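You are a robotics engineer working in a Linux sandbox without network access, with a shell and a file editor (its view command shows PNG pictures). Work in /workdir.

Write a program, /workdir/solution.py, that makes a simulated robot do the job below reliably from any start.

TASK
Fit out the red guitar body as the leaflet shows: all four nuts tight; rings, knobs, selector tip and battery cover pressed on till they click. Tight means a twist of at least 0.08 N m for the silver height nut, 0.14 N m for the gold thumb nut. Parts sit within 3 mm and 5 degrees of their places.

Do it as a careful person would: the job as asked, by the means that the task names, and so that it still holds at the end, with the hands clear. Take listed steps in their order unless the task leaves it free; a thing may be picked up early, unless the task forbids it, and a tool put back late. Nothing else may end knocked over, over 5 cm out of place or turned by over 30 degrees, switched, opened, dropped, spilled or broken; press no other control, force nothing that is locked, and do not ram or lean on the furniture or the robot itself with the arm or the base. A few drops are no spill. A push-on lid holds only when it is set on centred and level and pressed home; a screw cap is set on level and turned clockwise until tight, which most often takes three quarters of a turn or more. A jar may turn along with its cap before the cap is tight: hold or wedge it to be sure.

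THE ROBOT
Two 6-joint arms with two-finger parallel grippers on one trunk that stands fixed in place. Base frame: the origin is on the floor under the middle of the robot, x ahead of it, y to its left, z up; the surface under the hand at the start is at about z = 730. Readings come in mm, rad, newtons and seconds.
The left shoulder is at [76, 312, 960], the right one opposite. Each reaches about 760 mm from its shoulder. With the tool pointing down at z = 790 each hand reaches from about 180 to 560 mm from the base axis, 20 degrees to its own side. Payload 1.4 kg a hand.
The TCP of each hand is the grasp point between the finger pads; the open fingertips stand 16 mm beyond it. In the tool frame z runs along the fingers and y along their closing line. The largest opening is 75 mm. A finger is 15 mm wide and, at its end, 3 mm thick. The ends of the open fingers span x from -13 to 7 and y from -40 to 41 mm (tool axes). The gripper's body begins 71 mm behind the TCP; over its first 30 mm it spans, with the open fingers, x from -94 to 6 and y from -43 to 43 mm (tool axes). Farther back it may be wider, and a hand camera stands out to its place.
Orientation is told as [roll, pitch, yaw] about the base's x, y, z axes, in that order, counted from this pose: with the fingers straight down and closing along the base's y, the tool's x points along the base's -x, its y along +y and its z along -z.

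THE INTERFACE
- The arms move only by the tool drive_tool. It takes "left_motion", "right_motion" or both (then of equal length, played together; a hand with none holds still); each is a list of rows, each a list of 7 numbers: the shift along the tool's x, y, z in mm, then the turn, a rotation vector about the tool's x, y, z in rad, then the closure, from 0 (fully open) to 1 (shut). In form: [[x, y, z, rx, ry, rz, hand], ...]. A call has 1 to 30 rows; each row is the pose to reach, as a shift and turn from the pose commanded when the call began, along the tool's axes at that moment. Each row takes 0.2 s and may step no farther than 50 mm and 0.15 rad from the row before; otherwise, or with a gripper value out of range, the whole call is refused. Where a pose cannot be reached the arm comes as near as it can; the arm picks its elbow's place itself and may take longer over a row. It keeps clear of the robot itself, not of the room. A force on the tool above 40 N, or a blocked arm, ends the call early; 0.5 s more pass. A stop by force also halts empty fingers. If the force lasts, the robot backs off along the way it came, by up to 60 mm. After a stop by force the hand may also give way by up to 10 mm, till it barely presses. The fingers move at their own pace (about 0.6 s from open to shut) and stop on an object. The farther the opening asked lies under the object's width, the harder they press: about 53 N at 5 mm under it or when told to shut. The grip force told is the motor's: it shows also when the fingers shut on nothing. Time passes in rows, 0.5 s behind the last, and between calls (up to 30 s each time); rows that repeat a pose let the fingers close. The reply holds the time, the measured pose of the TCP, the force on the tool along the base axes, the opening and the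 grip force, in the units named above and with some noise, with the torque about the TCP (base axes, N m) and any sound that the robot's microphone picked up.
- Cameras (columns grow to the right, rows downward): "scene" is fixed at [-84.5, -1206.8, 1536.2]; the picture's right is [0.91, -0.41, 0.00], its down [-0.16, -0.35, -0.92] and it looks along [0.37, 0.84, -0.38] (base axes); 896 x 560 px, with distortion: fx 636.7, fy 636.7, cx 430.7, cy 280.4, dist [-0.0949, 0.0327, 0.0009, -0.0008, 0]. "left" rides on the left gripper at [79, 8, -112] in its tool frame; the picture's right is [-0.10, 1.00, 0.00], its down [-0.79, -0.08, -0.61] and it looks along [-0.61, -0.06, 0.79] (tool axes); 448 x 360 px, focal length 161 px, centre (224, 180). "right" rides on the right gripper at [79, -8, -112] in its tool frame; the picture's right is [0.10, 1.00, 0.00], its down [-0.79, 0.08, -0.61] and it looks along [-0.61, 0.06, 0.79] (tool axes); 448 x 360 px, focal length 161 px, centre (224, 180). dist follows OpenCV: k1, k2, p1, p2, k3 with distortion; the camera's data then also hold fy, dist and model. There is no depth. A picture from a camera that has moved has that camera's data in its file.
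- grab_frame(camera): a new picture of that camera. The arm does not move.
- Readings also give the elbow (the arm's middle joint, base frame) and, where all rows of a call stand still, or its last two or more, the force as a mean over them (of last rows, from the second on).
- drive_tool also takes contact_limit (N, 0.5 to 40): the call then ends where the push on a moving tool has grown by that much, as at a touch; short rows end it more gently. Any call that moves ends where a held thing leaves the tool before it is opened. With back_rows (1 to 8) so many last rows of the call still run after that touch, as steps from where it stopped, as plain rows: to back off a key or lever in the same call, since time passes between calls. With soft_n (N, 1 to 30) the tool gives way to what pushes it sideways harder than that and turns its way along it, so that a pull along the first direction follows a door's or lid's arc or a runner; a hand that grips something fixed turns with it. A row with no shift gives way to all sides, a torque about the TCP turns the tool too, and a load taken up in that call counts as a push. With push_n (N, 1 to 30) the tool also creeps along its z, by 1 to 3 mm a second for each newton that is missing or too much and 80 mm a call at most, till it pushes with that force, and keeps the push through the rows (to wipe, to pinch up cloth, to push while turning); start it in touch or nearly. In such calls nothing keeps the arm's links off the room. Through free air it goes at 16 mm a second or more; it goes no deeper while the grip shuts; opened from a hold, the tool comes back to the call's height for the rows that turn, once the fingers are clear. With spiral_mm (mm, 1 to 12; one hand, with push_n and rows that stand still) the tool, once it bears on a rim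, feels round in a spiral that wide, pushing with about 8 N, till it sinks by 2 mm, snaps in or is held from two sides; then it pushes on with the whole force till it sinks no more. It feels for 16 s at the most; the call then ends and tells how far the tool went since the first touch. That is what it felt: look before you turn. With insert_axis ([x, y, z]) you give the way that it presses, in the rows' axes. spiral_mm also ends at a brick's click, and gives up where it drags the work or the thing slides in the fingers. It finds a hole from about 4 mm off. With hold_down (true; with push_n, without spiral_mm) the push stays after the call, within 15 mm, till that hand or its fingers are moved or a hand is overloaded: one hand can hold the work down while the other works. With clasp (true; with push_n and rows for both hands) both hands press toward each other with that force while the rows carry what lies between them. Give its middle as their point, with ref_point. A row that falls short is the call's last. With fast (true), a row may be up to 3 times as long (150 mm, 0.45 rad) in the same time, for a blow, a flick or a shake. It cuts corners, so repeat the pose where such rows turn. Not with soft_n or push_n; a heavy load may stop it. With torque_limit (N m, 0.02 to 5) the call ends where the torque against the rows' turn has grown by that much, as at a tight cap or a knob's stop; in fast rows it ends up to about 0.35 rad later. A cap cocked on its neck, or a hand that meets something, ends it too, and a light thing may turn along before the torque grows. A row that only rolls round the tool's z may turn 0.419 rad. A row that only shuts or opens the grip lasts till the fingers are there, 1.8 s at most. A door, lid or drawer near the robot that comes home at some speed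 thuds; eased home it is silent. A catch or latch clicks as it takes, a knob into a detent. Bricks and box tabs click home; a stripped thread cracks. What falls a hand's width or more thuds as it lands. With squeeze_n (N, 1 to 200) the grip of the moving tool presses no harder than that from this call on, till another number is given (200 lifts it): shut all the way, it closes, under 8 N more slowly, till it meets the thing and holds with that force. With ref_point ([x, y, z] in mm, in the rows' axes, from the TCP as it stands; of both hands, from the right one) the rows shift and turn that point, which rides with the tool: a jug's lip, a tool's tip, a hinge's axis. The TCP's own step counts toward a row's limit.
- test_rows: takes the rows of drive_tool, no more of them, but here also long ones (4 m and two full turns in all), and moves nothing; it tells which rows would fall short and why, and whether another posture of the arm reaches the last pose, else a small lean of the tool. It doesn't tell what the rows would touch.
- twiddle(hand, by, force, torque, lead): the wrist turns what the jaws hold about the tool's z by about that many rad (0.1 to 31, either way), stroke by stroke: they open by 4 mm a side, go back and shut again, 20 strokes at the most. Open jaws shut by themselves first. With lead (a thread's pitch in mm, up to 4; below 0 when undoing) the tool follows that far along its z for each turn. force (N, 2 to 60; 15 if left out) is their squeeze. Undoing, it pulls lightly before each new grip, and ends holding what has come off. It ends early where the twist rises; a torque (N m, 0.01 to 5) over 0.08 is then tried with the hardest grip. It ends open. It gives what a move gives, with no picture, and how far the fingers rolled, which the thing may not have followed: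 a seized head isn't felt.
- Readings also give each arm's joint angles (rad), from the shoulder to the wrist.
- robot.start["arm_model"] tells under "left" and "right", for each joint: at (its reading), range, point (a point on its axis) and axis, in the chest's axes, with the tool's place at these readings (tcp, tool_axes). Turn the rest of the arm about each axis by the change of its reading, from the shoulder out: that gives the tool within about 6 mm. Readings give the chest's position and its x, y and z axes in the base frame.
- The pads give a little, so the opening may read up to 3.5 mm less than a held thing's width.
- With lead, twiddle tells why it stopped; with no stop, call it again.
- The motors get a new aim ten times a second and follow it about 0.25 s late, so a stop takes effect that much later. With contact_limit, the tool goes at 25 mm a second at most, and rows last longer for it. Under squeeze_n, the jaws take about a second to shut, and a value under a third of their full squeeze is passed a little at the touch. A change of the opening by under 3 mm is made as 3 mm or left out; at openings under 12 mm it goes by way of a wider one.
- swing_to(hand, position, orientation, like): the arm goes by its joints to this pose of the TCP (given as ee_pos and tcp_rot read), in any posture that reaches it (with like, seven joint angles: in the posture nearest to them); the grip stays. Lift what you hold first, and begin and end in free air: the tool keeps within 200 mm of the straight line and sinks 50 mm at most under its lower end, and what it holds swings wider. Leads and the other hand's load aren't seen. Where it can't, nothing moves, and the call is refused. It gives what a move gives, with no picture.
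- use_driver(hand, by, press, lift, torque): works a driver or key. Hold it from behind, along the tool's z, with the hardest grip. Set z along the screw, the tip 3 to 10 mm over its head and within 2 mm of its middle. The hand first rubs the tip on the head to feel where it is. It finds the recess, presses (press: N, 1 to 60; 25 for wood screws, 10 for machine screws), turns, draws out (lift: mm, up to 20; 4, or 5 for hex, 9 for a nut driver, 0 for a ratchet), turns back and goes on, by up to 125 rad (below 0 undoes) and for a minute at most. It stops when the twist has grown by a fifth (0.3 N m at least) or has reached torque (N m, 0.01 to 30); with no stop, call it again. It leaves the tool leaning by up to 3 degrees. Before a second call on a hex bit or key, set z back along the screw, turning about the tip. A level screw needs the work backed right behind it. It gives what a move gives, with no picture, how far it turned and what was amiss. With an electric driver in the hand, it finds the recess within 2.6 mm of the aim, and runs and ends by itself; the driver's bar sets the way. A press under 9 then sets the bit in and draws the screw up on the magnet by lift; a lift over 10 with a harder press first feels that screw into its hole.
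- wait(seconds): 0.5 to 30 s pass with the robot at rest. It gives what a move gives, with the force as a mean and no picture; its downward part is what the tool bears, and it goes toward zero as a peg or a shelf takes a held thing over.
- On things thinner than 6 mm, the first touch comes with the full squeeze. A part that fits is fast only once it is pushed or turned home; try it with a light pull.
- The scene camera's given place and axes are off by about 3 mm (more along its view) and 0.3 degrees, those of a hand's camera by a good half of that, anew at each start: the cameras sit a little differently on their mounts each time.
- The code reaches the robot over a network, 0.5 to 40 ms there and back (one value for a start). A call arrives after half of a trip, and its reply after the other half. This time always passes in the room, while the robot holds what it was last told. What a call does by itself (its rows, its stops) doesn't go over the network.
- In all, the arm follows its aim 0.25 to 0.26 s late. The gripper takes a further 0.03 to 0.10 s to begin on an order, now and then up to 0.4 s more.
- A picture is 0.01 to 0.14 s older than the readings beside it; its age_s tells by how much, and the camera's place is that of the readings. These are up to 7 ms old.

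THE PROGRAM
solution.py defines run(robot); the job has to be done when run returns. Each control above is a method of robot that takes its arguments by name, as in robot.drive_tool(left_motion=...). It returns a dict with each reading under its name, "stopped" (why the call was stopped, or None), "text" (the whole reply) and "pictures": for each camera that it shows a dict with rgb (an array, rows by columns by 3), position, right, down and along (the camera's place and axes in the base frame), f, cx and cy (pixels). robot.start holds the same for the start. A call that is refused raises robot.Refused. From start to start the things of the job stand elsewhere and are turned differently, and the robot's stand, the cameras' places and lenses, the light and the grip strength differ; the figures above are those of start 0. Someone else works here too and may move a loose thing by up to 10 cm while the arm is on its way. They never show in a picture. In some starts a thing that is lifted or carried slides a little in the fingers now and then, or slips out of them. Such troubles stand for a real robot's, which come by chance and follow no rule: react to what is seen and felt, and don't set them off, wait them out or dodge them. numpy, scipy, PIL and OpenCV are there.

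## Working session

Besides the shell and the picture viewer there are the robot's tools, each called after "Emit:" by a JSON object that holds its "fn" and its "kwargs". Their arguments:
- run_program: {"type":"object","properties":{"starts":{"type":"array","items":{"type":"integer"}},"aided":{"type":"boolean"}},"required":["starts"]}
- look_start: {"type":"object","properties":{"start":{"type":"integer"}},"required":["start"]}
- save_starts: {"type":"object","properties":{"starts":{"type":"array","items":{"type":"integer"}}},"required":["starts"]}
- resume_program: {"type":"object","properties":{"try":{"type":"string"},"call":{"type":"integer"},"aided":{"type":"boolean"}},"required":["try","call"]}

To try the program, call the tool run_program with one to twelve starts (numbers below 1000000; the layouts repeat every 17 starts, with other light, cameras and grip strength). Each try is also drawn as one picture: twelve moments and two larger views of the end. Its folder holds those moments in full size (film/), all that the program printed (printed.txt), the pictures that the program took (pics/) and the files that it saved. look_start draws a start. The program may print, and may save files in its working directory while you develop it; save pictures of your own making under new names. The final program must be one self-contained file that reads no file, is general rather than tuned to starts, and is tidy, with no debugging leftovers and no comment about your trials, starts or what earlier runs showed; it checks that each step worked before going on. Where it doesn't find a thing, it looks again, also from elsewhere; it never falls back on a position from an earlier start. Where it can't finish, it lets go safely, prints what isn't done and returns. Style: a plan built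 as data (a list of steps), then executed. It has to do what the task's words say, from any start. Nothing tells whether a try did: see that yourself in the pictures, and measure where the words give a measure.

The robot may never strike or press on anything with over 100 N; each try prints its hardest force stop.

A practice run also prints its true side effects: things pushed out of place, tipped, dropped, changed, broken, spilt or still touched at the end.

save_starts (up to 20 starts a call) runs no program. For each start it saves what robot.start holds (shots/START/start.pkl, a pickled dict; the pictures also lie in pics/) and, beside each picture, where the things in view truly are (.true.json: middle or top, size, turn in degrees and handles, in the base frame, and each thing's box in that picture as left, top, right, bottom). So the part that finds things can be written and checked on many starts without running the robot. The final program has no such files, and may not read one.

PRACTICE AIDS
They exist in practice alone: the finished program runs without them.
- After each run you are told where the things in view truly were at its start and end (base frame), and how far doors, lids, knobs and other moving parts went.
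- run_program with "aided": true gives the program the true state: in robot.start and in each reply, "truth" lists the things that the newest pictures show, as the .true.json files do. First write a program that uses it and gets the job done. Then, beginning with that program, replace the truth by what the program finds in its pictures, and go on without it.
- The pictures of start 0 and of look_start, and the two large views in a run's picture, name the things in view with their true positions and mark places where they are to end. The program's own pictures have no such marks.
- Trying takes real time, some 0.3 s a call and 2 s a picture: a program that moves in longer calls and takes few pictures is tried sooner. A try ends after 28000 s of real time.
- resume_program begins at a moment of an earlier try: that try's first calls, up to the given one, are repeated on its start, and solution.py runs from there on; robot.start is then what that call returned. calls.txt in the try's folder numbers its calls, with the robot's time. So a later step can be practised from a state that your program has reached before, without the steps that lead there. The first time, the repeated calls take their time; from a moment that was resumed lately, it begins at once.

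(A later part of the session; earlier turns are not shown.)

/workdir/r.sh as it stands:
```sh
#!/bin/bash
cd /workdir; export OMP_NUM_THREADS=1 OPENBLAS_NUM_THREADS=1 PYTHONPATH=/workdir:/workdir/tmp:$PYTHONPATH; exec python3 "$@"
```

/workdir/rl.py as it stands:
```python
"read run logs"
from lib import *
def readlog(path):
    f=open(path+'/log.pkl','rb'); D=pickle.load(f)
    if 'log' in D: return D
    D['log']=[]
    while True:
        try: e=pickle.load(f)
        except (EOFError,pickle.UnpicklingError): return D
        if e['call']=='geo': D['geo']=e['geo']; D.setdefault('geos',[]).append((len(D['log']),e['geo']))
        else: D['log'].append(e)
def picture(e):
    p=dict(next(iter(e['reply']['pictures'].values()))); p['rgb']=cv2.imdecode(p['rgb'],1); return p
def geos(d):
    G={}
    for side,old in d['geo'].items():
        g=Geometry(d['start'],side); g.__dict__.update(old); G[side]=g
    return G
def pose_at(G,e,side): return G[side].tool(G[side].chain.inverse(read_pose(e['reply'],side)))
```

```bash
cd /workdir && ls runs/031_start144/ | head; ls runs/031_start144/pics | wc -l; cat tmp/calls.py | head -30; cat tmp/pv.py | head -40; cat dev/55_plan.py
```

```text
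calls.txt
film
film.png
log.pkl
pics
printed.txt
say.txt
solution.py
640
"calls.py RUN a b [names]: calls with tool pose in the guitar frame"
from rl import *
d=readlog('/workdir/runs/'+sys.argv[1]); a,b=int(sys.argv[2]),int(sys.argv[3]); G=geos(d); n=0
for at,e in enumerate(d['log']):
    if e['call']!='note': n=e['n']
    if not a<=n<=b: continue
    if e.get('tag')=='say' and not e['text'].startswith(('    load','    base')): print('      ',e['text'][:110])
    if e['call']=='note': continue
    r=e['reply']
    if e['call']=='grab_frame':
        print(n,'pic',*['%s %s y%d T%s'%(t['name'][-8:],[int(x) for x in t['centre']],t['yaw'],t.get('tilt')) for t in r.get('truth') or [] if any(k in t['name'] for k in sys.argv[4:])]); continue
    s=e['args'].get('hand') or ('left' if 'left_motion' in e['args'] else 'right'); g=G[s]; g.__dict__.update(next((x for x in d['geos'] if x[0]>at),d['geos'][-1])[1][s])
    T=g.tool(g.chain.inverse(read_pose(r,s)))
    print(n,e['call'][:5],s[0],len(e['args'].get(s+'_motion',[])),T[:3,3].round(1),'tilt %.0f'%np.degrees(angle(T[:3,2],-Z)),'F',r[s+'_ft_force'],'w',r[s+'_width'],r['stopped'] or '')
"pv.py RUN 'step-regex' x y z radius [n] : crops of the pictures of a step round a spot -> tmp/a.png"
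from rl import *
import re
def views(run,pat,upto=None):
    d=readlog('/workdir/runs/'+run); G=geos(d); snaps=d['geos']; pose={}; width={}; on=False; out=[]
    for at,e in enumerate(d['log']):
        if e.get('tag')=='say' and not e['text'].startswith(' '): on=bool(re.match(pat,e['text']))
        for side in G:
            if 'reply' in e and side+'_width' in e['reply']: width[side]=e['reply'][side+'_width']; pose[side]=read_pose(e['reply'],side)
        if on and e['call']=='grab_frame':
            side=e['args']['camera']; g=G[side]; g.__dict__.update(next((s for s in snaps if s[0]>at),snaps[-1])[1][side])
            q=g.chain.inverse(pose[side]); T=g.tool(q)
            v=View(picture(e),T@g.mount,[(sh,T@l) for sh,l in hand_pieces(width[side])]); v.tool=T; v.n=e['n']; v.e=e; v.g=g; v.q=q; v.side=side; out.append(v)
    return out
if __name__=='__main__':
    p=np.array(sys.argv[3:6],float); r=float(sys.argv[6]); n=int(sys.argv[7]) if len(sys.argv)>7 else 12; ims=[]
    for v in views(sys.argv[1],sys.argv[2]):
        if np.linalg.norm(v.eye-p)<260 and v.shows(p[None],5)[0] and len(ims)<n:
            im=cv2.resize(v.rgb[...,::-1],None,fx=4,fy=4,interpolation=cv2.INTER_CUBIC); c=cut(im,v,p,r*v.f/v.project(p)[1],4,240); cv2.putText(c,str(v.n),(2,12),0,.45,(0,255,255),1); ims.append(c)
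    montage(ims,6,'tmp/a.png')


# ---------------------------------------------------------------- planning grasps

PEGS = [(-180, 10), (-145, -120), (2, -97), (88, -114)]
STANDS = [(247, -45, 16, 0), (322, -50, 8, 0)]  # x, y, radius, top
STOPS = [(330, 0), (350, 120), (350, -120), (400, 230), (400, -230), (430, 340), (430, -340)]  # in the base frame
NEAREST = 295.0  # nothing is set down nearer to the robot than this
EASY_REACH = 560.0  # so far from a shoulder, a part can be taken however it is turned
MOVE_COST = 5.0
LEAST_ROOM = 4.5  # how far each finger has to stand off a part before it closes
GRAZE = 1.5  # how far a grasp may eat into the margins if there is no better one
NUT_ROOM = 6.0  # how far each finger stands off a nut between strokes


class Ground:
    """The height of whatever the hand must keep off, as a map, and the tool poses that have failed."""

    CELL, CORNER, SIZE = 1.5, np.array([-690.0, -480.0]), (920, 560)

    def __init__(self, parts, failed=()):
        self.failed = failed
        self.map = np.full(self.SIZE[::-1], TABLE_Z - BODY_Z, np.float32)
        self.add(BOARD, BOARD_Z - BODY_Z)
        self.add(OUTLINE, 0)
        for body in (body for hollow in HOLLOWS for body in hollow.solids):
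            self.add(body.corners[:, :2], body.corners[:, 2].min(), np.minimum)
        self.add_parts(part for part in parts if part.fitted)
        self.bearing = cv2.erode(self.map, np.ones((3, 3), np.uint8))
        self.add_parts(part for part in parts if not part.fitted)
        for body in POSTS.solids:
            self.add(body.corners[:, :2], body.corners[:, 2].max())
        for x, y, r, top in [(x, y, 8, -12) for x, y in PEGS] + STANDS:
            self.add(circle(r, x, y), top)
        for y in range(LEAFLET_Y - 10, 300, 5):
            self.add(rectangle(2 * LEAFLET_X, 200, 0, y + 100), (y - LEAFLET_Y) * LEAFLET_SLOPE)
        self.maps = np.array([cv2.dilate(self.map, cv2.getStructuringElement(cv2.MORPH_ELLIPSE, (n, n))) + margin
                              for n, margin in ((5, 1.5), (3, 0.8), (13, 4.0), (7, 0.8))])

    def cells(self, xy):
        return np.clip(((xy - self.CORNER) / self.CELL).round(), 0, np.subtract(self.SIZE, 1)).astype(np.int32)

    def add(self, points, top, merge=np.maximum):
        cells = cv2.convexHull(self.cells(points))[:, 0]
        (i, j), (k, m) = cells.min(0), cells.max(0) + 1
        window = self.map[j:m, i:k]
        inside = cv2.fillPoly(np.zeros(window.shape, np.uint8), [cells - [i, j]], 1) > 0
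        window[inside] = merge(window[inside], top)

    def add_parts(self, parts):
        for part in parts:
            for body in part.kind.shape.solids:
                points = apply(part.pose, body.corners)
                self.add(points[:, :2], points[:, 2].max())

    def height(self, xy):
        cells = self.cells(xy)
        return self.map[cells[..., 1], cells[..., 0]]

    def floor(self, xy):
        """The height that surely bears a thing at these places."""
        cells = self.cells(xy)
        return self.bearing[cells[..., 1], cells[..., 0]]

    def clearance(self, geometry, poses, width):
        """How far each pose of a hand that is open so wide stays above everything: with scant and with ample margins."""
        points = hand_at(width, geometry.mount[1, 3]) @ poses[:, :3, :3].transpose(0, 2, 1) + poses[:, None, :3, 3]
        i, j = self.cells(points[..., :2]).transpose(2, 0, 1)
        return np.array([(points[..., 2] - self.maps[HAND_TIP + ample, j, i]).min(1) for ample in (0, 2)])

    def opening(self, geometry, tool, width):
        """The widest useful opening round a part for which there is room."""
        widths = np.minimum(width + 2 * np.linspace(LEAST_ROOM, 9, 4), FULL_OPENING)
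        above = np.minimum(self.clearance(geometry, np.array([tool] * len(widths)), widths)[0], 0)
        return widths[np.minimum.accumulate(above) >= above[0] - 0.3].max()

    def ways(self, points, shoulders):
        """For each cell, how far a thing with these points about its middle has to be slid to get to a shoulder."""
        n = int(np.abs(points[:, :2]).max() / self.CELL) + 1
        outline = cv2.convexHull((points[:, :2] / self.CELL + n).round().astype(np.int32))
        stencil = cv2.fillPoly(np.zeros((2 * n + 1,) * 2, np.uint8), [outline], 1)
        free = cv2.dilate(self.map, cv2.erode(stencil, None)) < points[:, 2].min() + 2
        xy = np.stack(np.meshgrid(*map(np.arange, self.SIZE)), -1) * self.CELL + self.CORNER
        way = np.minimum(np.min([np.linalg.norm(xy - shoulder[:2], axis=2) for shoulder in shoulders], 0), EASY_REACH)
        reached = way < EASY_REACH
        for _ in range(600):
            way += self.CELL * ~reached
            reached |= cv2.dilate((reached & free).view(np.uint8), None) > 0
        return way

    def rests(self, kind, body, ups):
        """Poses with one of these axes up in which a part could be set down on the board, clear of all and near the robot."""
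        room = cv2.distanceTransform((self.map == BOARD_Z - BODY_Z).astype(np.uint8), cv2.DIST_L2, 3) * self.CELL
        xy = np.stack(np.meshgrid(*[np.arange(0, n, 4) for n in self.SIZE]), -1).reshape(-1, 2) * self.CELL + self.CORNER
        ahead = apply(body, at_height(xy, 0))[:, :2]
        worth = np.where(ahead[:, 0] > NEAREST, 4 * np.minimum(room[::4, ::4].ravel(), kind.radius + 30), -np.inf)
        for i in {(worth - np.linalg.norm(ahead - anchor, axis=1)).argmax() for anchor in STOPS}:
            for up in ups:
                for yaw in np.arange(1 if kind.round and up[2] else 8) * np.pi / (8 if up[2] else 4):
                    pose = resting(kind, rot(yaw * Z) @ turn_onto(up, Z), np.r_[xy[i], BOARD_Z - BODY_Z])
                    cells = self.cells(apply(pose, kind.shape.edges[:, :3])[:, :2])
                    if room[cells[:, 1], cells[:, 0]].min() > 6:
                        yield pose


def pose_costs(hand, ground, poses, width, drop=0.0, graze=GRAZE, spare=0.06, room=LEAST_ROOM, cant_limit=0.6):
    """What speaks against each tool pose (inf if it can't be taken), and how much higher it has to stay."""
    shape, T = poses.shape[:-2], poses.reshape(-1, 4, 4)
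    width = np.broadcast_to(width, shape).ravel()
    cost, lift = np.full(len(T), np.inf), np.zeros(len(T))
    cant, tilt = np.abs(T[:, 2, 1]), np.arccos(np.clip(-T[:, 2, 2], -1, 1))
    i = np.flatnonzero((cant < cant_limit) & (tilt < 1.25))
    q = np.array([hand.geometry.rough_joints(frame(z * Z) @ T[i]) for z in (0, 30)])
    slack = hand.chain.room(q).min(0)
    i, elbow, slack = i[slack > spare], q[0, slack > spare, 2], slack[slack > spare]
    openings = (width[i], np.minimum(width[i] + 2 * room, FULL_OPENING))
    scant, ample = np.min([ground.clearance(hand.geometry, T[i], w) for w in openings], 0)
    lift[i] = np.clip(-scant, 0, drop)
    short = np.maximum(-scant - drop, 0)
    total = 0.06 / np.minimum(slack, 0.3) + 1.5 * tilt[i] ** 2 + 6 * cant[i] ** 2 + 0.3 * lift[i] + 1.5 * short
    total += 0.3 / (elbow - 0.3) ** 2  # a straight arm is hard to steer finely
    total += 0.3 / (1 + np.maximum(scant, 0)) + 0.4 * np.clip(-ample - lift[i], 0, 4)
    for F in ground.failed:
        turned = (1 - np.abs(T[i, :3, 1] @ F[:3, 1])) / 0.1 + (1 - T[i, :3, 2] @ F[:3, 2]) / 0.03
        total += 2.5 * np.exp(-((T[i, :3, 3] - F[:3, 3]) ** 2).sum(1) / 20 ** 2 - turned)
    cost[i] = np.where(short <= graze, total, np.inf)
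    return cost.reshape(shape), lift.reshape(shape)


def squared(kind, pose):
    """The same pose, but a round part is spun so that its y lies level."""
    if not kind.round or abs(pose[2, 2]) > 0.9999:
        return pose
    y = unit(cross(Z, pose[:3, 2]))
    return frame(pose[:3, 3], np.c_[cross(y, pose[:3, 2]), y, pose[:3, 2]])


def grasp_costs(hands, ground, kind, pose, **limits):
    """The cost of each hand's each grasp of a part at this pose, and the tool's pose for it."""
    g = kind.grasps
    T = (squared(kind, pose) @ kind.alike)[:, None] @ g.poses
    cost = np.array([pose_costs(hand, ground, T, g.width, **limits)[0] for hand in hands])
    return cost.min(1), T[cost.argmin(1), np.arange(len(g.cost))]


@dataclass
class Move:
    """One pick and place: the hand, the tool's pose at the part, the width of the hold, and where the part goes."""
    hand: "Hand"
    tool: np.ndarray
    width: float
    target: np.ndarray
    final: bool


def plan_move(hands, ground, part, step, goal, taker=None, move_cost=MOVE_COST):
    """The first move of the cheapest way to bring a part to its goal, with stops on the board if need be."""
    kind, g = part.kind, part.kind.grasps
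    take, tools = grasp_costs(hands, ground, kind, part.pose)
    take = take + g.cost + [[0 if taker in (None, hand) else 2] for hand in hands]
    leaning = np.arccos(np.clip(np.abs(g.poses[:, 2, 2]) if kind.two_sided else -g.poses[:, 2, 2], -1, 1))
    there = grasp_costs(hands, ground, kind, goal, drop=step.drop, graze=0.2)[0]
    onward = np.where(g.final, 1.5 * there + g.cost + (18 if step.clicks else 9) * leaning ** 2, np.inf)
    ways = [(take + onward + (0 if part.upright else np.inf), None)]
    stops = []
    if np.isfinite(take.min()) and ways[0][0].min() > move_cost + 3:
        for pose in ground.rests(kind, hands[0].geometry.body, kind.rests):
            cost = grasp_costs(hands, ground, kind, pose)[0]
            aslant = np.min([cost[:, like] + 0.4 * abs(slant) for slant, like in kind.toppled.items()], 0)
            stops.append((pose, cost + g.cost, aslant if pose[2, 2] > 0.9 else cost + 3))
        between = np.full_like(onward, np.inf)
        for _ in range(4 if stops else 0):
            totals = np.array([put + (again + (np.minimum(onward, between) if pose[2, 2] > 0.9 else between)).min()
                               for pose, again, put in stops]) + move_cost
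            between = totals.min(0)
            ways.append((take + between, totals.argmin(0)))
    cost, which = min(ways, key=lambda way: way[0].min())
    say(f"    plan {cost.min():.1f} take {take.min():.1f} onward {onward.min():.1f} stops {len(stops)}")
    if not np.isfinite(cost.min()):
        return None
    h, j = np.unravel_index(cost.argmin(), cost.shape)
    return Move(hands[h], tools[h, j], g.width[j], goal if which is None else stops[which[h, j]][0], which is None)


def plan_stroke(hands, ground, nut):
    """The hand, the tool's first pose and the angle of the best stroke that turns a nut clockwise."""
    g, best = nut.kind.grasps, (np.inf, None)
    tools = (nut.seat @ nut.kind.alike[:ROUND])[::-1, None] @ g.poses
    for hand in hands:
        worst = cost = pose_costs(hand, ground, tools, g.width, graze=0.2, spare=0.08, room=NUT_ROOM)[0]
        for steps in range(1, ROUND // 2 + 1):
            worst = np.maximum(worst, np.roll(cost, -steps, 0))
            total = worst + 1.5 * g.cost + 12 / steps
            if total.min() < best[0]:
                best = (total.min(), (hand, tools[np.unravel_index(total.argmin(), total.shape)], 2 * np.pi * steps / ROUND))
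    return best[1]


def top_of(part, side=np.zeros(3)):
    """A point on a part's top face, as near to its middle (shifted to this side) as may be."""
    points, normals = apply(part.pose, part.kind.skin), unit(part.kind.facing) @ part.pose[2, :3]
    points = points[normals > normals.max() - 0.1]
    points = points[part.kind.shape.gap(apply(inv(part.pose), points + 6 * Z)) > 3]
    far = np.linalg.norm((points - part.place - side)[:, :2], axis=1)
    first = points[(far - 0.5 * points[:, 2]).argmin()]
    return points[np.linalg.norm(points - first, axis=1) < 6].mean(0)


def plan_touch(hands, ground, point, shift=np.zeros(3)):
    """The cost, the hand and the tool's pose with which shut fingers best touch a point and follow it by a shift."""
    best, tips = (np.inf, None, None), np.array([[-7.5, 0, 16], [0, 0, 16], [7, 0, 16]])
    way = np.array([frame(shift * share + Z) for share in np.linspace(0, 1, 5 if shift.any() else 1)])

    def costs(hand, tools, graze):
        return pose_costs(hand, ground, way[:, None] @ tools, 0.0, graze=graze, spare=0.01, room=0, cant_limit=0.9)[0].max(0)

    for hand in hands:
        tools = frame(R=DOWN)[None]
        for size, n in ((2.0, 3000), (0.25, 400), (0.1, 300), (0.04, 200)):
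            tools = tools[np.arange(n) % len(tools)]
            R = Rotation.from_rotvec(RANDOM.normal(size=(n, 3)) * size * (np.arange(n) >= 10)[:, None]).as_matrix() @ tools[:, :3, :3]
            tip = tips[(R[:, 2] @ tips.T + [0.5, 0, 0.5]).argmin(1)]
            tools[:, :3, :3], tools[:, :3, 3] = R, point - (R @ tip[..., None])[..., 0]
            tools = tools[np.argsort(costs(hand, tools, 40))[:10]]
        cost = costs(hand, tools, 2 * GRAZE)
        best = min(best, (cost.min(), hand, tools[cost.argmin()]), key=lambda entry: entry[0])
    return best


def plan_slide(hands, ground, part):
    """The shift, the hand and the tool's pose with which to slide a part that can't be taken where it lies; or None."""
    skin, heights = apply(part.pose, part.kind.skin), cv2.erode(ground.map, np.ones((3, 3), np.uint8))
    way_left, options, best = ground.ways(skin - part.place * [1, 1, 0], [hand.shoulder for hand in hands]), [], (np.inf, None)
    for length, heading in itertools.product((6, 11, 20, 40, 70, 150), np.arange(12) * np.pi / 6):
        shift = length * rot(heading * Z) @ X
        swept, end = skin + np.linspace(0, 1, 12)[1:, None, None] * shift, part.place + shift
        brink = min((end[:2] - TABLE.min(0)).min(), (TABLE.max(0) - end[:2]).min())
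        if brink > 12 and (heights[tuple(ground.cells(swept[..., :2]).T[::-1])].T < swept[..., 2] + 2).all():
            take = (grasp_costs(hands, ground, part.kind, frame(shift) @ part.pose)[0] + part.kind.grasps.cost).min()
            options.append((min(take, 10 + way_left[tuple(ground.cells(end[:2])[::-1])] / 15) + length / 60 + 40 / brink, shift))
    for cost, shift in sorted(options, key=lambda option: option[0]):
        for side in (0 * X, part.kind.radius * unit(shift)):
            if cost < best[0]:
                effort, hand, tool = plan_touch(hands, ground, top_of(part, side), shift)
                best = min(best, (cost + effort + 2 * side.any(), (shift, hand, tool)), key=lambda entry: entry[0])
    return best[1]
```

```bash
cd /workdir && ./r.sh tmp/pv.py 031_start144 'height nut' -303 -136 -32 45 24 2>&1 | tail -3; ./r.sh tmp/calls.py 031_start144 381 425 'height nut' 2>&1 | cut -c1-200 | head -70
```

```text
381 drive l 6 [-76.7  36.   67.1] tilt 38 F [-1.1, -0.2, -4.2] w 32.0 
       height nut t 790 call 381 real 528 cpu 81
382 drive l 17 [-338.4 -105.6   31.3] tilt 1 F [-1.6, -0.6, -0.1] w 75.0 
383 swing l 0 [-338.1 -105.6   31.2] tilt 1 F [0.0, 0.1, -0.7] w 75.0 
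384 pic ight nut [604, 122, 784] y-175 T0 ight nut [434, 347, 746] y-75 T0
         seen [0.41] [0.75] [-303.8 -132.4  -32. ] T0 err [-0.1 -0.3  0. ] trueT 0
           plan inf take inf onward 2.3 stops 0
385 drive l 22 [-268.8 -100.7   29.7] tilt 1 F [4.6, 0.1, -0.7] w 75.0 
386 swing l 0 [-269.2 -101.    29.6] tilt 1 F [0.5, 0.4, 1.0] w 75.0 
387 pic ight nut [604, 122, 784] y-175 T0 ight nut [434, 347, 746] y-75 T0
         seen [0.77] [0.83] [-304.1 -132.1  -32. ] T0 err [-0.4 -0.   0. ] trueT 0
           plan 4.3 take 1.8 onward 2.3 stops 0
388 drive l 24 [-300.1 -134.5   74.2] tilt 0 F [6.0, -0.1, -0.4] w 38.1 
389 drive l 7 [-304.7 -136.1   24.5] tilt 0 F [-0.9, 0.2, 1.1] w 38.1 
390 swing l 0 [-304.5 -136.2   24.5] tilt 1 F [-0.6, -0.2, 0.2] w 38.1 
391 pic ight nut [604, 122, 784] y-175 T0 ight nut [434, 347, 746] y-75 T0
         seen [0.78, -0.1] [0.82, 0.56] [-304.2 -132.2  -32. ] T0 err [-0.6 -0.1  0. ] trueT 0
392 drive l 16 [-304.5 -132.8    0.3] tilt 0 F [0.6, -0.2, -0.9] w 38.1 
393 drive l 13 [-304.7 -132.4  -18.1] tilt 0 F [-0.6, -0.8, -0.4] w 38.1 
         left tilt 0 final True opening 38 miss [ 0.6 -0.3  0.6]
394 drive l 1 [-304.6 -132.1  -18. ] tilt 0 F [2.0, 0.4, -0.9] w 23.3 
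         width 23.3 of 20.0
         TROUBLE the height nut did not lie between the fingers as planned | 
395 swing l 0 [-304.5 -132.2  -18.1] tilt 0 F [-0.8, 0.7, -0.3] w 23.3 
396 drive l 1 [-304.4 -132.2  -18.1] tilt 0 F [-0.1, 0.9, 0.8] w 32.3 
397 drive l 14 [-304.2 -133.7   74.9] tilt 1 F [-1.4, 0.3, -3.0] w 32.3 
398 drive l 22 [-302.5  -91.4   80.5] tilt 0 F [-0.6, 0.2, -0.2] w 75.0 
399 swing l 0 [-303.   -91.4   80.5] tilt 0 F [0.0, 1.5, 0.4] w 75.0 
400 pic ight nut [604, 122, 784] y-175 T0 ight nut [437, 349, 746] y-49 T0
401 drive l 15 [-338.7  -96.7   31. ] tilt 0 F [3.4, 0.0, 0.2] w 75.0 
402 swing l 0 [-338.4  -96.9   30.9] tilt 0 F [0.1, -0.6, 0.0] w 75.0 
403 pic ight nut [604, 122, 784] y-175 T0 ight nut [437, 349, 746] y-49 T0
         seen [0.49] [0.73] [-305.9 -129.6  -32. ] T0 err [-0.2 -0.5  0. ] trueT 0
           plan 4.4 take 1.8 onward 2.3 stops 0
404 drive l 10 [-308.7 -132.8   23.5] tilt 1 F [-1.6, 0.5, -0.2] w 37.9 
405 swing l 0 [-309.2 -133.    23.4] tilt 1 F [-0.3, 1.3, 0.5] w 37.9 
406 pic ight nut [604, 122, 784] y-175 T0 ight nut [437, 349, 746] y-49 T0
         seen [0.47, -0.33] [0.74, 0.61] [-305.4 -130.1  -32. ] T0 err [ 0.3 -1.   0. ] trueT 0
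407 drive l 16 [-305.5 -130.1    2. ] tilt 0 F [0.7, -0.5, -0.1] w 37.9 
408 drive l 14 [-306.1 -130.1  -12.5] tilt 0 F [-0.2, 1.1, 3.3] w 37.9 
409 drive l 11 [-306.2 -130.1  -12.4] tilt 0 F [-1.6, -1.5, 1.8] w 37.9 
410 drive l 15 [-306.7 -129.3    1.6] tilt 0 F [2.0, -0.4, -0.5] w 37.9 
411 drive l 14 [-306.2 -130.6  -12.4] tilt 1 F [2.6, 1.0, 2.4] w 37.9 
412 drive l 11 [-306.5 -130.6  -12.4] tilt 0 F [2.3, 0.2, 2.3] w 37.9 
413 drive l 15 [-307.6 -129.6    1.8] tilt 0 F [-1.1, 0.1, -0.6] w 37.9 
414 drive l 14 [-306.9 -131.1  -12.3] tilt 0 F [-3.8, -0.7, 2.5] w 37.9 
415 drive l 11 [-306.4 -130.7  -12.3] tilt 0 F [0.5, 0.1, 2.4] w 37.7 
416 drive l 15 [-306.6 -129.     1.7] tilt 0 F [3.0, 0.8, -1.1] w 37.9 
417 drive l 14 [-306.6 -129.3  -12.3] tilt 0 F [1.8, 0.8, 2.6] w 37.9 
418 drive l 11 [-307.  -129.4  -12.3] tilt 0 F [-1.8, -0.4, 2.2] w 37.9 
         left tilt 0 final True opening 38 miss [-0.4 -0.3  6.8]
         TROUBLE the fingers did not get round the height nut | 
419 swing l 0 [-306.7 -129.6  -12.1] tilt 0 F [0.2, 0.0, 0.8] w 37.9 
420 drive l 13 [-306.2 -130.5   75.1] tilt 0 F [-0.3, -0.8, -3.4] w 37.9 
421 drive l 11 [-303.4  -88.4   79.6] tilt 0 F [-0.5, -0.5, -1.5] w 75.0 
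422 swing l 0 [-303.7  -88.3   79.4] tilt 0 F [0.2, 0.7, 0.2] w 75.0 
423 pic ight nut [604, 122, 784] y-175 T0 ight nut [437, 349, 746] y-49 T0
424 drive l 15 [-318.7 -163.    19.9] tilt 1 F [-1.0, -0.7, -0.4] w 75.0 
425 swing l 0 [-318.3 -163.    19.9] tilt 1 F [-0.1, -0.5, -0.1] w 75.0 
```

View /workdir/tmp/a.png

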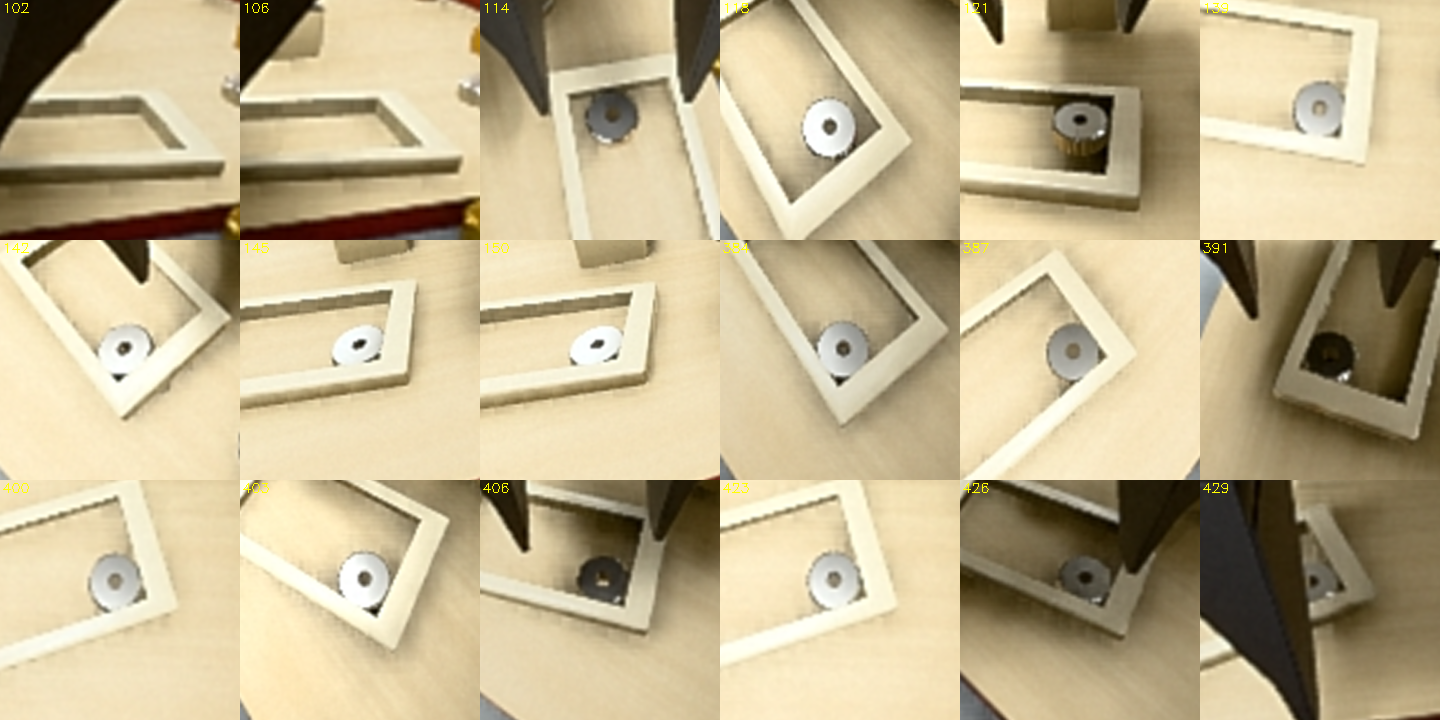

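```bash
cd /workdir && ./r.sh tmp/calls.py 031_start144 1 125 'ring' 2>&1 | grep pic | cut -c1-200 | head -50; cat dev/60_see.py
```

```text
6 pic kup ring [682, 462, 746] y-57 T14 kup ring [436, 399, 746] y-8 T0
9 pic kup ring [682, 462, 746] y-57 T14 kup ring [436, 399, 746] y-8 T0
12 pic kup ring [682, 462, 746] y-57 T14 kup ring [436, 399, 746] y-8 T0
15 pic kup ring [682, 462, 746] y-57 T14 kup ring [436, 399, 746] y-8 T0
18 pic kup ring [682, 462, 746] y-57 T14 kup ring [436, 399, 746] y-8 T0
21 pic kup ring [682, 462, 746] y-57 T14 kup ring [436, 399, 746] y-8 T0
24 pic kup ring [682, 462, 746] y-57 T14 kup ring [436, 399, 746] y-8 T0
27 pic kup ring [682, 462, 746] y-57 T14 kup ring [436, 399, 746] y-8 T0
30 pic kup ring [682, 462, 746] y-57 T14 kup ring [436, 399, 746] y-8 T0
33 pic kup ring [682, 462, 746] y-57 T14 kup ring [436, 399, 746] y-8 T0
36 pic kup ring [682, 462, 746] y-57 T14 kup ring [436, 399, 746] y-8 T0
39 pic kup ring [682, 462, 746] y-57 T14 kup ring [436, 399, 746] y-8 T0
42 pic kup ring [682, 462, 746] y-57 T14 kup ring [436, 399, 746] y-8 T0
45 pic kup ring [682, 462, 746] y-57 T14 kup ring [436, 399, 746] y-8 T0
50 pic kup ring [682, 462, 746] y-57 T14 kup ring [436, 399, 746] y-8 T0
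53 pic kup ring [682, 462, 746] y-57 T14 kup ring [436, 399, 746] y-8 T0
56 pic kup ring [682, 462, 746] y-57 T14 kup ring [436, 399, 746] y-8 T0
59 pic kup ring [682, 462, 746] y-57 T14 kup ring [436, 399, 746] y-8 T0
62 pic kup ring [682, 462, 746] y-57 T14 kup ring [436, 399, 746] y-8 T0
65 pic kup ring [682, 462, 746] y-57 T14 kup ring [436, 399, 746] y-8 T0
68 pic kup ring [682, 462, 746] y-57 T14 kup ring [436, 399, 746] y-8 T0
71 pic kup ring [682, 462, 746] y-57 T14 kup ring [436, 399, 746] y-8 T0
74 pic kup ring [682, 462, 746] y-57 T14 kup ring [436, 399, 746] y-8 T0
77 pic kup ring [682, 462, 746] y-57 T14 kup ring [436, 399, 746] y-8 T0
80 pic kup ring [682, 462, 746] y-57 T14 kup ring [436, 399, 746] y-8 T0
83 pic kup ring [682, 462, 746] y-57 T14 kup ring [436, 399, 746] y-8 T0
86 pic kup ring [682, 462, 746] y-57 T14 kup ring [436, 399, 746] y-8 T0
89 pic kup ring [682, 462, 746] y-57 T14 kup ring [436, 399, 746] y-8 T0
92 pic kup ring [682, 462, 746] y-57 T14 kup ring [436, 399, 746] y-8 T0
95 pic kup ring [682, 462, 746] y-57 T14 kup ring [436, 399, 746] y-8 T0
99 pic kup ring [682, 462, 746] y-57 T14 kup ring [436, 399, 746] y-8 T0
102 pic kup ring [682, 462, 746] y-57 T14 kup ring [425, 371, 746] y-8 T0
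106 pic kup ring [682, 462, 746] y-57 T14 kup ring [425, 371, 746] y-8 T0
114 pic kup ring [682, 462, 746] y-57 T14 kup ring [425, 371, 746] y-8 T0
118 pic kup ring [682, 462, 746] y-57 T14 kup ring [425, 371, 746] y-8 T0
121 pic kup ring [682, 462, 746] y-57 T14 kup ring [425, 371, 746] y-8 T0


# ---------------------------------------------------------------- recognising and locating the parts

NET_WIDTHS = (20, 32, 40, 40)
NET_DOWN, NET_UP = (1, 2, 2, 1), (0, 1, 1)  # the residual layers at each level


def recognise(rgb):
    """Label a picture at half its size with a small U-shaped convolutional net.

    The channels are the chance of each kind of part, that of any part, and how far up
    its own axis (0 to 1) the part's visible surface is.
    """
    stream = io.BytesIO(zlib.decompress(base64.b85decode("".join(NET_WEIGHTS.split()))))

    def layer(x, n, size=1):
        scale, bias = np.frombuffer(stream.read(4 * n), "<f2").reshape(2, n).astype(np.float32)
        weights = np.frombuffer(stream.read(size * size * x.shape[2] * n), np.int8).reshape(size, size, -1, n) * scale
        padded = np.pad(x, [(size // 2,) * 2] * 2 + [(0, 0)])
        return bias + sum(padded[i:i + len(x), j:j + x.shape[1]] @ weights[i, j] for i, j in np.ndindex(size, size))

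    def residual(x, times):
        for _ in range(times):
            x = x + np.maximum(layer(x, x.shape[2], 3), 0)
        return x

    x = np.sqrt(np.pad(rgb, [(0, -n % 16) for n in rgb.shape[:2]] + [(0, 0)], "edge") / np.float32(255)) * 4 - 2.4
    levels = []
    for n, times in zip(NET_WIDTHS, NET_DOWN):
        x = np.concatenate([x[i::2, j::2] for i, j in np.ndindex(2, 2)], 2)
        x = residual(np.maximum(layer(x, n, 1 if levels else 3), 0), times)
        levels.append(x)
    for skip, times in zip(levels[-2::-1], NET_UP):
        x = residual(skip + layer(x, skip.shape[2]).repeat(2, 0).repeat(2, 1), times)
    x = layer(x, len(KINDS) + 2)[:rgb.shape[0] // 2, :rgb.shape[1] // 2]
    odds = np.exp(x[..., :-1] - x[..., :-1].max(2, keepdims=True))
    chance = odds[..., 1:] / odds.sum(2, keepdims=True)
    return np.dstack([chance, chance.sum(2), x[..., -1]])


class Chart:
    """How strongly each kind of part has been seen on each spot of the bench; near and new pictures count most."""

    CELL = 4.0

    def __init__(self, ground, body):
        axes = [np.arange(a, a + n * ground.CELL, self.CELL) for a, n in zip(ground.CORNER, ground.SIZE)]
        self.xy = np.stack(np.meshgrid(*axes), -1)
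        self.height = ground.height(self.xy)
        on_table = ((self.xy > TABLE.min(0)) & (self.xy < TABLE.max(0))).all(2)
        self.bench = on_table & (self.height < 1) & (self.xy @ body[0, :2] + body[0, 3] > TRUNK_CORNER[0] + 50)
        self.seen = np.zeros((*self.height.shape, len(KINDS)), np.float32)
        self.weight = np.zeros(self.height.shape, np.float32)

    def add(self, view, screens):
        points = np.dstack([self.xy, self.height + 7])
        distance = np.linalg.norm(points - view.eye, axis=2)
        ok = self.bench & (distance < np.minimum(480, 2.8 * (view.eye[2] - self.height)))
        ok[ok] = view.shows(points[ok], 4, screens)
        weight = (200 / distance[ok]) ** 4
        self.weight[ok] = np.minimum(self.weight[ok], 0.6) + weight
        i, j = np.clip(view.project(points[ok])[0] / 2, 0, view.size / 2 - 1).astype(int).T
        self.seen[ok] += (weight / self.weight[ok])[:, None] * (view.labels[j, i, :len(KINDS)] - self.seen[ok])

    def forget(self, kind, place, radius):
        near = np.linalg.norm(self.xy - place[:2], axis=2) < radius
        self.seen[near, KINDS.index(kind)], self.weight[near] = 0, np.minimum(self.weight[near], 0.1)

    def expect(self, part):
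        """Enter a part that has just been set down."""
        near = np.linalg.norm(self.xy - part.place[:2], axis=2) < np.sqrt(part.kind.area / np.pi)
        self.seen[near], self.weight[near] = np.eye(len(KINDS))[KINDS.index(part.kind)], 0.6

    def spots(self, kind, taken, n):
        """The n likeliest places of this kind, away from those that are taken."""
        sigma = 0.5 * kind.radius + 3
        mass = cv2.GaussianBlur(self.seen[..., KINDS.index(kind)], (0, 0), sigma / self.CELL)
        mass *= 2 * np.pi * (sigma ** 2 + 0.25 * kind.radius ** 2) / kind.area
        found = []
        for i in range(len(taken) + n):
            peak = np.unravel_index(mass.argmax(), mass.shape)
            spot = taken[i][:2] if i < len(taken) else self.xy[peak]
            if i >= len(taken) and mass[peak] > 0.1:
                found.append(np.r_[spot, self.height[peak]])
            mass[np.linalg.norm(self.xy - spot, axis=2) < kind.radius + 14] = 0
        return found


class Likeness:
    """How well a part at given poses matches some pictures: their labels (up to 1) and their edges (as much again)."""

    def __init__(self, kind, views, place):
        self.kind, self.looks = kind, []
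        z = kind.skin[:, 2]
        self.level = (z - kind.bottom) / (kind.top - kind.bottom) if kind.gold is None else z > kind.gold
        for view in views:
            labels = view.labels
            own, other = labels[..., KINDS.index(kind)], labels[..., -2] - labels[..., KINDS.index(kind)]
            uv = np.stack(np.meshgrid(*[np.arange(0.5, n, 2) for n in view.size]), -1)
            middle, depth = view.project(place)
            near = np.linalg.norm(uv - middle, axis=2) < (1.5 * kind.radius + 30) * view.f / depth
            rays, clear = view.rays(uv[near]), np.zeros(own.shape, np.float32)
            beyond = view.eye + rays * ((place[2] + 1 - view.eye[2]) / np.minimum(rays[:, 2], -0.05))[:, None]
            clear[near] = view.shows(beyond, 0, FIXTURES[:1], kind.shape)
            gain = 2 * own + other - 1
            cue = (own * (not kind.two_sided), labels[..., -1]) if kind.gold is None else ((own + other) * clear, view.gold)
            labels = np.dstack([np.where(clear > 0, gain, 0.6 * np.maximum(gain, 0)), *cue, clear])
            self.looks.append((view, labels, np.linalg.norm(view.eye - place) ** -2))

    def __call__(self, R, p, blur=None):
        total = sum(weight * (self.filling(view, labels, R, p) + (self.edges(view, labels, R, p, blur) if blur else 0))
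                    for view, labels, weight in self.looks)
        return total / sum(weight for _, _, weight in self.looks)

    def of(self, pose):
        return self(pose[None, :3, :3], pose[None, :3, 3], 0.5)[0]

    def filling(self, view, labels, R, p):
        kind = self.kind
        points = kind.skin @ R.transpose(0, 2, 1) + p[:, None]
        area = np.maximum((unit(view.eye - p)[:, None] @ R)[:, 0] @ kind.facing.T, 0) / kind.area
        uv = view.project(points)[0]
        gain, trust, level, _ = sample(labels, uv / 2 - 0.25).transpose(2, 0, 1)
        area *= in_sight(view, points, uv)
        return (area * (gain - 1.2 * trust * np.abs(level - self.level))).sum(1)

    def edges(self, view, labels, R, p, blur):
        eye = ((view.eye - p)[:, None] @ R)[:, 0]
        e = self.kind.shape.edges
        seen = self.kind.edge_sights[(unit(eye) @ SIGHTS.T).argmax(1)]
        sight = unit(eye[:, None] - e[:, :3])
        f1, f2 = (sight * e[:, 6:9]).sum(-1), (sight * e[:, 9:12]).sum(-1)
        seen = seen & np.where(e[:, 12] > 0, f1 * f2 < 0, np.maximum(f1, f2) > 0.12)
        i, j = np.nonzero(seen)
        points = (R[i] @ e[j, :3, None])[..., 0] + p[i]
        uv = view.project(points)[0]
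        along = view.project(points + 0.1 * (R[i] @ e[j, 3:6, None])[..., 0])[0] - uv
        weight = e[j, 13] * np.linalg.norm(along, axis=1) * in_sight(view, points, uv)
        weight *= sample_list(labels, uv / 2 - 0.25)[:, 3]
        xx, xy, yy = sample_list(view.slopes(blur), uv).T
        dx, dy = unit(along).T
        step = np.maximum(xx * dy * dy - 2 * xy * dx * dy + yy * dx * dx - 0.5 * (xx * dx * dx + 2 * xy * dx * dy + yy * dy * dy), 0)
        found = np.sqrt(step)
        usual = self.kind.edge_length * view.f / np.linalg.norm(view.eye - p, axis=1) * 0.1
        return 2 * np.bincount(i, weight * (found - 0.3), len(R)) / usual


def sample_list(image, uv):
    padded = np.pad(uv, [(0, -len(uv) % 256), (0, 0)])
    return sample(image, padded.reshape(-1, 256, 2)).reshape(len(padded), -1)[:len(uv)] if len(uv) else np.zeros((0, image.shape[2]))


def in_sight(view, points, uv):
    """Which of these points lie in the picture and not behind the board's edge."""
    share = np.clip((BOARD_Z - BODY_Z - points[..., 2:]) / (view.eye[2] - points[..., 2:]), 0, 1)
    crossing = points[..., :2] + share * (view.eye[:2] - points[..., :2])
    behind = (share[..., 0] > 0.005) & ((crossing > BOARD.min(0)) & (crossing < BOARD.max(0))).all(-1)
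    return ((uv > 0) & (uv < view.size)).all(-1) & ~behind


def evolve(value, R, p, shift, turn, blurs, size=60, along=False):
    """A random search for the pose of the highest value, from these poses, in ever smaller steps.

    shift and turn are the first steps' sizes along each axis, or their directions if along is set.
    """
    for i, blur in enumerate(blurs):
        best = np.argsort(-value(R, p, blur))[np.arange(size) % 5]
        step = RANDOM.normal(size=(size, 6)) * 0.72 ** i * (np.arange(size) >= 5)[:, None]
        step = step[:, [0, 0, 0, 3, 3, 3]] if along else step
        R, p = Rotation.from_rotvec(step[:, 3:] * turn).as_matrix() @ R[best], p[best] + step[:, :3] * shift
    values = value(R, p, blurs[-1])
    return frame(p[values.argmax()], R[values.argmax()])


def locate(kind, views, ground, spot, leaning=True):
    """The pose of a part near a spot that the pictures show best: flat, or leaning on something."""
    likeness = Likeness(kind, views, spot)
    feet = np.vstack([kind.corners, kind.skin[::3]])

    def gaps(R, p):
        points = feet @ R.transpose(0, 2, 1) + p[:, None]
        return points[..., 2] - ground.floor(points[..., :2])

    def standing(R, p, blur):
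        p[:, 2] -= gaps(R, p).min(1)
        return likeness(R, p, blur)

    def free(R, p, blur):
        gap = gaps(R, p)
        return likeness(R, p, blur) - 0.04 * np.maximum(gap.min(1), 0) + 0.4 * np.minimum(gap + 0.5, 0).mean(1)

    def rated(pose, unlikely=0.0):
        R, p = pose[None, :3, :3], pose[None, :3, 3]
        gap = gaps(R, p)[0]
        borne = apply(pose, feet[gap < max(gap.min(), 0) + 1.5])[:, :2].astype(np.float32)
        tipping = -cv2.pointPolygonTest(cv2.convexHull(borne), pose[:2, 3].tolist(), True)
        return free(R, p, 0.5)[0] - np.clip(0.03 * (tipping - 1), 0, 0.25) - unlikely, pose

    found = []
    for up in (up for up in kind.lies if up[2] >= 0 or not kind.plain):
        for quarter in range(1 if kind.round and abs(up[2]) == 1 else 4 if kind.round or kind is BATTERY else 2):
            R = np.array([rot(yaw * Z) @ turn_onto(up, Z) for yaw in (quarter + np.arange(200) / 200) * np.pi / 2])
            p = spot + RANDOM.normal(size=(len(R), 3)) * (5 + 0.1 * kind.radius)
            found.append(rated(evolve(standing, R, p, 3.0, 0.25 * Z, (None, None, None, 1.2, 1.2, 0.5, 0.5, 0.5))))
    flat = sorted(found, key=lambda entry: -entry[0])
    for (_, pose), toward in itertools.product(flat[:2 * leaning], (X, Y, -X, -Y)):
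        slant = RANDOM.uniform(0.3, 1.0, (300, 1)) ** (1 + kind.radius / 25)
        R = Rotation.from_rotvec(slant * (toward + RANDOM.normal(size=(300, 3)) * 0.3)).as_matrix() @ pose[:3, :3]
        pose = evolve(free, R, pose[:3, 3] + RANDOM.normal(size=(300, 3)) * 3, 2.0, 3.5 / kind.radius, (None, None, 1.2, 1.2, 1.2))
        pose = fit(views, kind.shape, pose, spread([2, 2, 1.2], 0.15), (3, 2, 2)).pose
        if min(angle(pose[:3, :3] @ up, Z) for up in kind.lies) * kind.radius > 2.5:
            found.append(rated(pose, 0.06))
    return max(found, key=lambda entry: entry[0])[1]
```

```bash
cd /workdir && ./r.sh tmp/pv.py 031_start144 'height nut' -289 -197 -42 30 18 2>&1 | tail -3; grep -n "gold" dev/[1-8]*.py | cut -c1-220; cat dev/25_kinds.py | sed -n 100,204p
```

```text
dev/25_kinds.py:60:    gold: float = None  # the height over which it is gold, if its colour tells how it lies
dev/25_kinds.py:163:                 ROUND, topple=0.55, lies=(Z, X, -Z), rests=(Z, X), count=2, gold=-np.inf, plain=True)
dev/25_kinds.py:183:            ROUND, topple=0.4, lies=(Z, X, -Z), rests=(Z, X), count=2, gold=8.3)
dev/30_fit.py:25:    def gold(self):
dev/30_fit.py:26:        """How much each spot of the labels has the colour of gold."""
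dev/60_see.py:96:        self.level = (z - kind.bottom) / (kind.top - kind.bottom) if kind.gold is None else z > kind.gold
dev/60_see.py:107:            cue = (own * (not kind.two_sided), labels[..., -1]) if kind.gold is None else ((own + other) * clear, view.gold)
        held = np.minimum(0.7 * lengths.min(1) + 0.3 * lengths.mean(1), 12) - 0.03 * np.abs(spots[:, 0] - 1)
        best = set()
        for up in self.lies:
            either_way = self.two_sided or self.round and not up[2]
            if abs(up @ pinch.axis) < 0.5 and abs(up @ R[:, 2]) > 0.3 and (either_way or up @ R[:, 2] < 0):
                levels = (spots @ (up @ R) / max(1, self.top / 5)).round()
                best |= {np.where(levels == level, held, 0).argmax() for level in np.unique(levels[held > 2.5])}
        return [(spots[i], held[i]) for i in sorted(best)]

    def grasps(self):
        """The tool's poses in the part's frame, and for each its pinch, its lean and its cost."""
        poses, rows = [], []
        for (i, pinch), lean in itertools.product(enumerate(self.pinches), range(LEANS)):
            along = rot(2 * np.pi * lean / LEANS * pinch.axis) @ (-Z if abs(pinch.axis[2]) < 0.5 else X)
            R = np.c_[cross(pinch.axis, along), pinch.axis, along]
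            for spot, held in self.pad_spots(pinch, R):
                T = frame(pinch.centre - R @ spot, R)
                if self.shape.gap(apply(T, hand_at(pinch.width + 2) + np.arange(-3, 3)[:, None, None] * Z)).min() > 0:
                    poses.append(T)
                    rows.append((i, lean, pinch.cost + 8 / held, pinch.width, pinch.final))
        pinch, lean, cost, width, final = np.array(rows).T
        return SimpleNamespace(poses=np.array(poses), pinch=pinch.astype(int), lean=lean.astype(int),
                               cost=cost, width=width, final=final > 0)

    def toppled(self):
        """For each slant, and each grasp of the part held so aslant, the like grasp of the upright part."""
        g, steps, found = self.grasps, round(self.topple * LEANS / (2 * np.pi)), {}
        for step, j in itertools.product(range(-steps, steps + 1), range(len(g.cost))):
            R = rot(2 * np.pi * step / LEANS * g.poses[j, :3, 1])
            place = resting(self, R, self.bottom * Z) @ g.poses[j, :, 3]
            like = (g.pinch == g.pinch[j]) & (g.lean == (g.lean[j] + step) % LEANS)
            far = np.where(like, np.abs(g.poses[:, 2, 3] - place[2]), np.inf)
            found.setdefault(step, []).append(far.argmin() if like.any() else j)
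        return found


def resting(kind, R, spot):
    """The pose in which a part that is turned so stands on a spot."""
    return frame(spot - (kind.corners @ R.T)[:, 2].min() * Z, R)


def wall_pinches(centre, axis, width, reach):
    along = cross(Z, axis)
    return [Pinch(centre * axis + s * along, side * axis, width, 4 * Z, 1, final=False)
            for s in (-reach, 0, reach) for side in (-1, 1)]


SIDES = (Z, X, -X)
PICKUP_PINCHES = [Pinch((0, 0, 3), X, 38, 10 * Z), Pinch((0, 0, 0), Y, 70, 12 * Z, 3),
                  Pinch((0, 0, 0), Z, 26, 12 * X, 1, final=False)]
TAILPIECE = Kind("tailpiece", bar_shape(18, 102, 6.5, 41, 3.8),
                 [Pinch((0, y, 0), X, 18, 6.5 * Z, abs(y) / 15, final=abs(y) < 30) for y in (0, -22, 22, -44, 44)]
                 + [Pinch((0, 0, 0), Z, 13, 9 * X, 1, final=False)], lies=SIDES + (-Z,), rests=SIDES)
HEIGHT_NUT = Kind("height nut", nut_shape(9.9, 4, 2.7),
                  [Pinch((0, 0, 0), Y, 20, 4 * Z), Pinch((0, 0, 0), Z, 8, 8 * X, 1, final=False)],
                  ROUND, True, 0.55, lies=(Z, X), rests=(Z, X), count=2)
BRIDGE = Kind("bridge", bar_shape(14, 92, 5, 37, 3.3),
              [Pinch((0, y, 0), X, 14, 5 * Z, abs(y) / 15, final=abs(y) < 30) for y in (0, -20, 20, -40, 40)]
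              + [Pinch((0, 0, 0), Z, 10, 7 * X, 1, final=False)], lies=SIDES + (-Z,), rests=SIDES)
THUMB_NUT = Kind("thumb nut", nut_shape(10.4, 6, 3.3),
                 [Pinch((0, 0, 0), Y, 21, 6 * Z), Pinch((0, 0, 0), Z, 12, 8 * X, 1, final=False)],
                 ROUND, topple=0.55, lies=(Z, X, -Z), rests=(Z, X), count=2, gold=-np.inf, plain=True)
SILVER_PICKUP, BLACK_PICKUP = (Kind(colour + " pickup", pickup_shape(), PICKUP_PINCHES, topple=0.4,
                                    lies=SIDES + (-Z,), rests=SIDES) for colour in ("silver", "black"))
RING = Kind("ring", ring_shape(),
            [Pinch((0, 0, 0), X, 52, 4 * Z), *wall_pinches(41, Y, 10, 9), *wall_pinches(22.9, X, 6.2, 24)], count=2)
BATTERY = Kind("battery", battery_shape(),
               [Pinch((0, 0, 0), Y, 26, 8.5 * Z), Pinch((0, 0, 0), X, 48, 8.5 * Z, 1),
                Pinch((0, 0, 0), Z, 17, 12 * Y, 1, final=False)], topple=0.4, lies=(Z, Y, -Y, -Z), rests=(Z, Y, -Y))
SELECTOR = Kind("selector", selector_shape(),
                [Pinch((0, 0, 0.4), Y, 15, 4.1 * Z), Pinch((0, 0, 12), Y, 3.6, 7 * Z, 2.5),
                 Pinch((0, 0, -4.4), Y, 32, 4 * Z, 3, final=False)], ROUND, lies=(Z, np.array([0.897, 0, 0.442])))
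PLATE = Kind("control plate", plate_shape(),
             [Pinch((x, 0, -0.3), Y, 30, 8 * X, abs(x) / 15, final=not x) for x in (0, -SHAFT_X, SHAFT_X)]
             + [Pinch((SHAFT_X, 0, 9), rot(turn * Z) @ X, 5.4, 5 * Z, 2, final=False) for turn in np.arange(8) * np.pi / 4],
             lies=(Z, Y, -Y), topple=0.3)
COVER = Kind("battery cover", cover_shape(),
             [Pinch((0, 0, 4), Y, 11.2, 5 * Z), Pinch((0, 0, 4), X, 33, 5 * Z, 0.5)], topple=0.4)
TIP = Kind("selector tip", tip_shape(), [Pinch((0, 0, -1.5), Y, 12, 7.5 * Z)], ROUND, topple=0.27,
           lies=(Z, X), rests=(Z, X))
KNOB = Kind("knob", knob_shape(), [Pinch((0, 0, -1), Y, 21, 7 * Z), Pinch((0, 0, 0), Z, 17, 8 * X, 1, final=False)],
            ROUND, topple=0.4, lies=(Z, X, -Z), rests=(Z, X), count=2, gold=8.3)
KINDS = [TAILPIECE, HEIGHT_NUT, BRIDGE, THUMB_NUT, SILVER_PICKUP, BLACK_PICKUP, RING, BATTERY, SELECTOR, PLATE,
         COVER, TIP, KNOB]


@dataclass(eq=False)
class Part:
    kind: Kind
    pose: np.ndarray
    seen_at: float = np.inf  # from how far its pose was found
    fitted: bool = False
    seat: np.ndarray = None  # where a fitted part would be without any play
    turned: float = 0.0  # how far a nut has been turned on its post
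    twists: list = field(default_factory=list)  # what was read while it turned freely

    @property
    def place(self):
        return self.pose[:3, 3]

    @property
    def upright(self):
        return (abs(self.pose[2, 2]) if self.kind.two_sided else self.pose[2, 2]) > 0.9995
```

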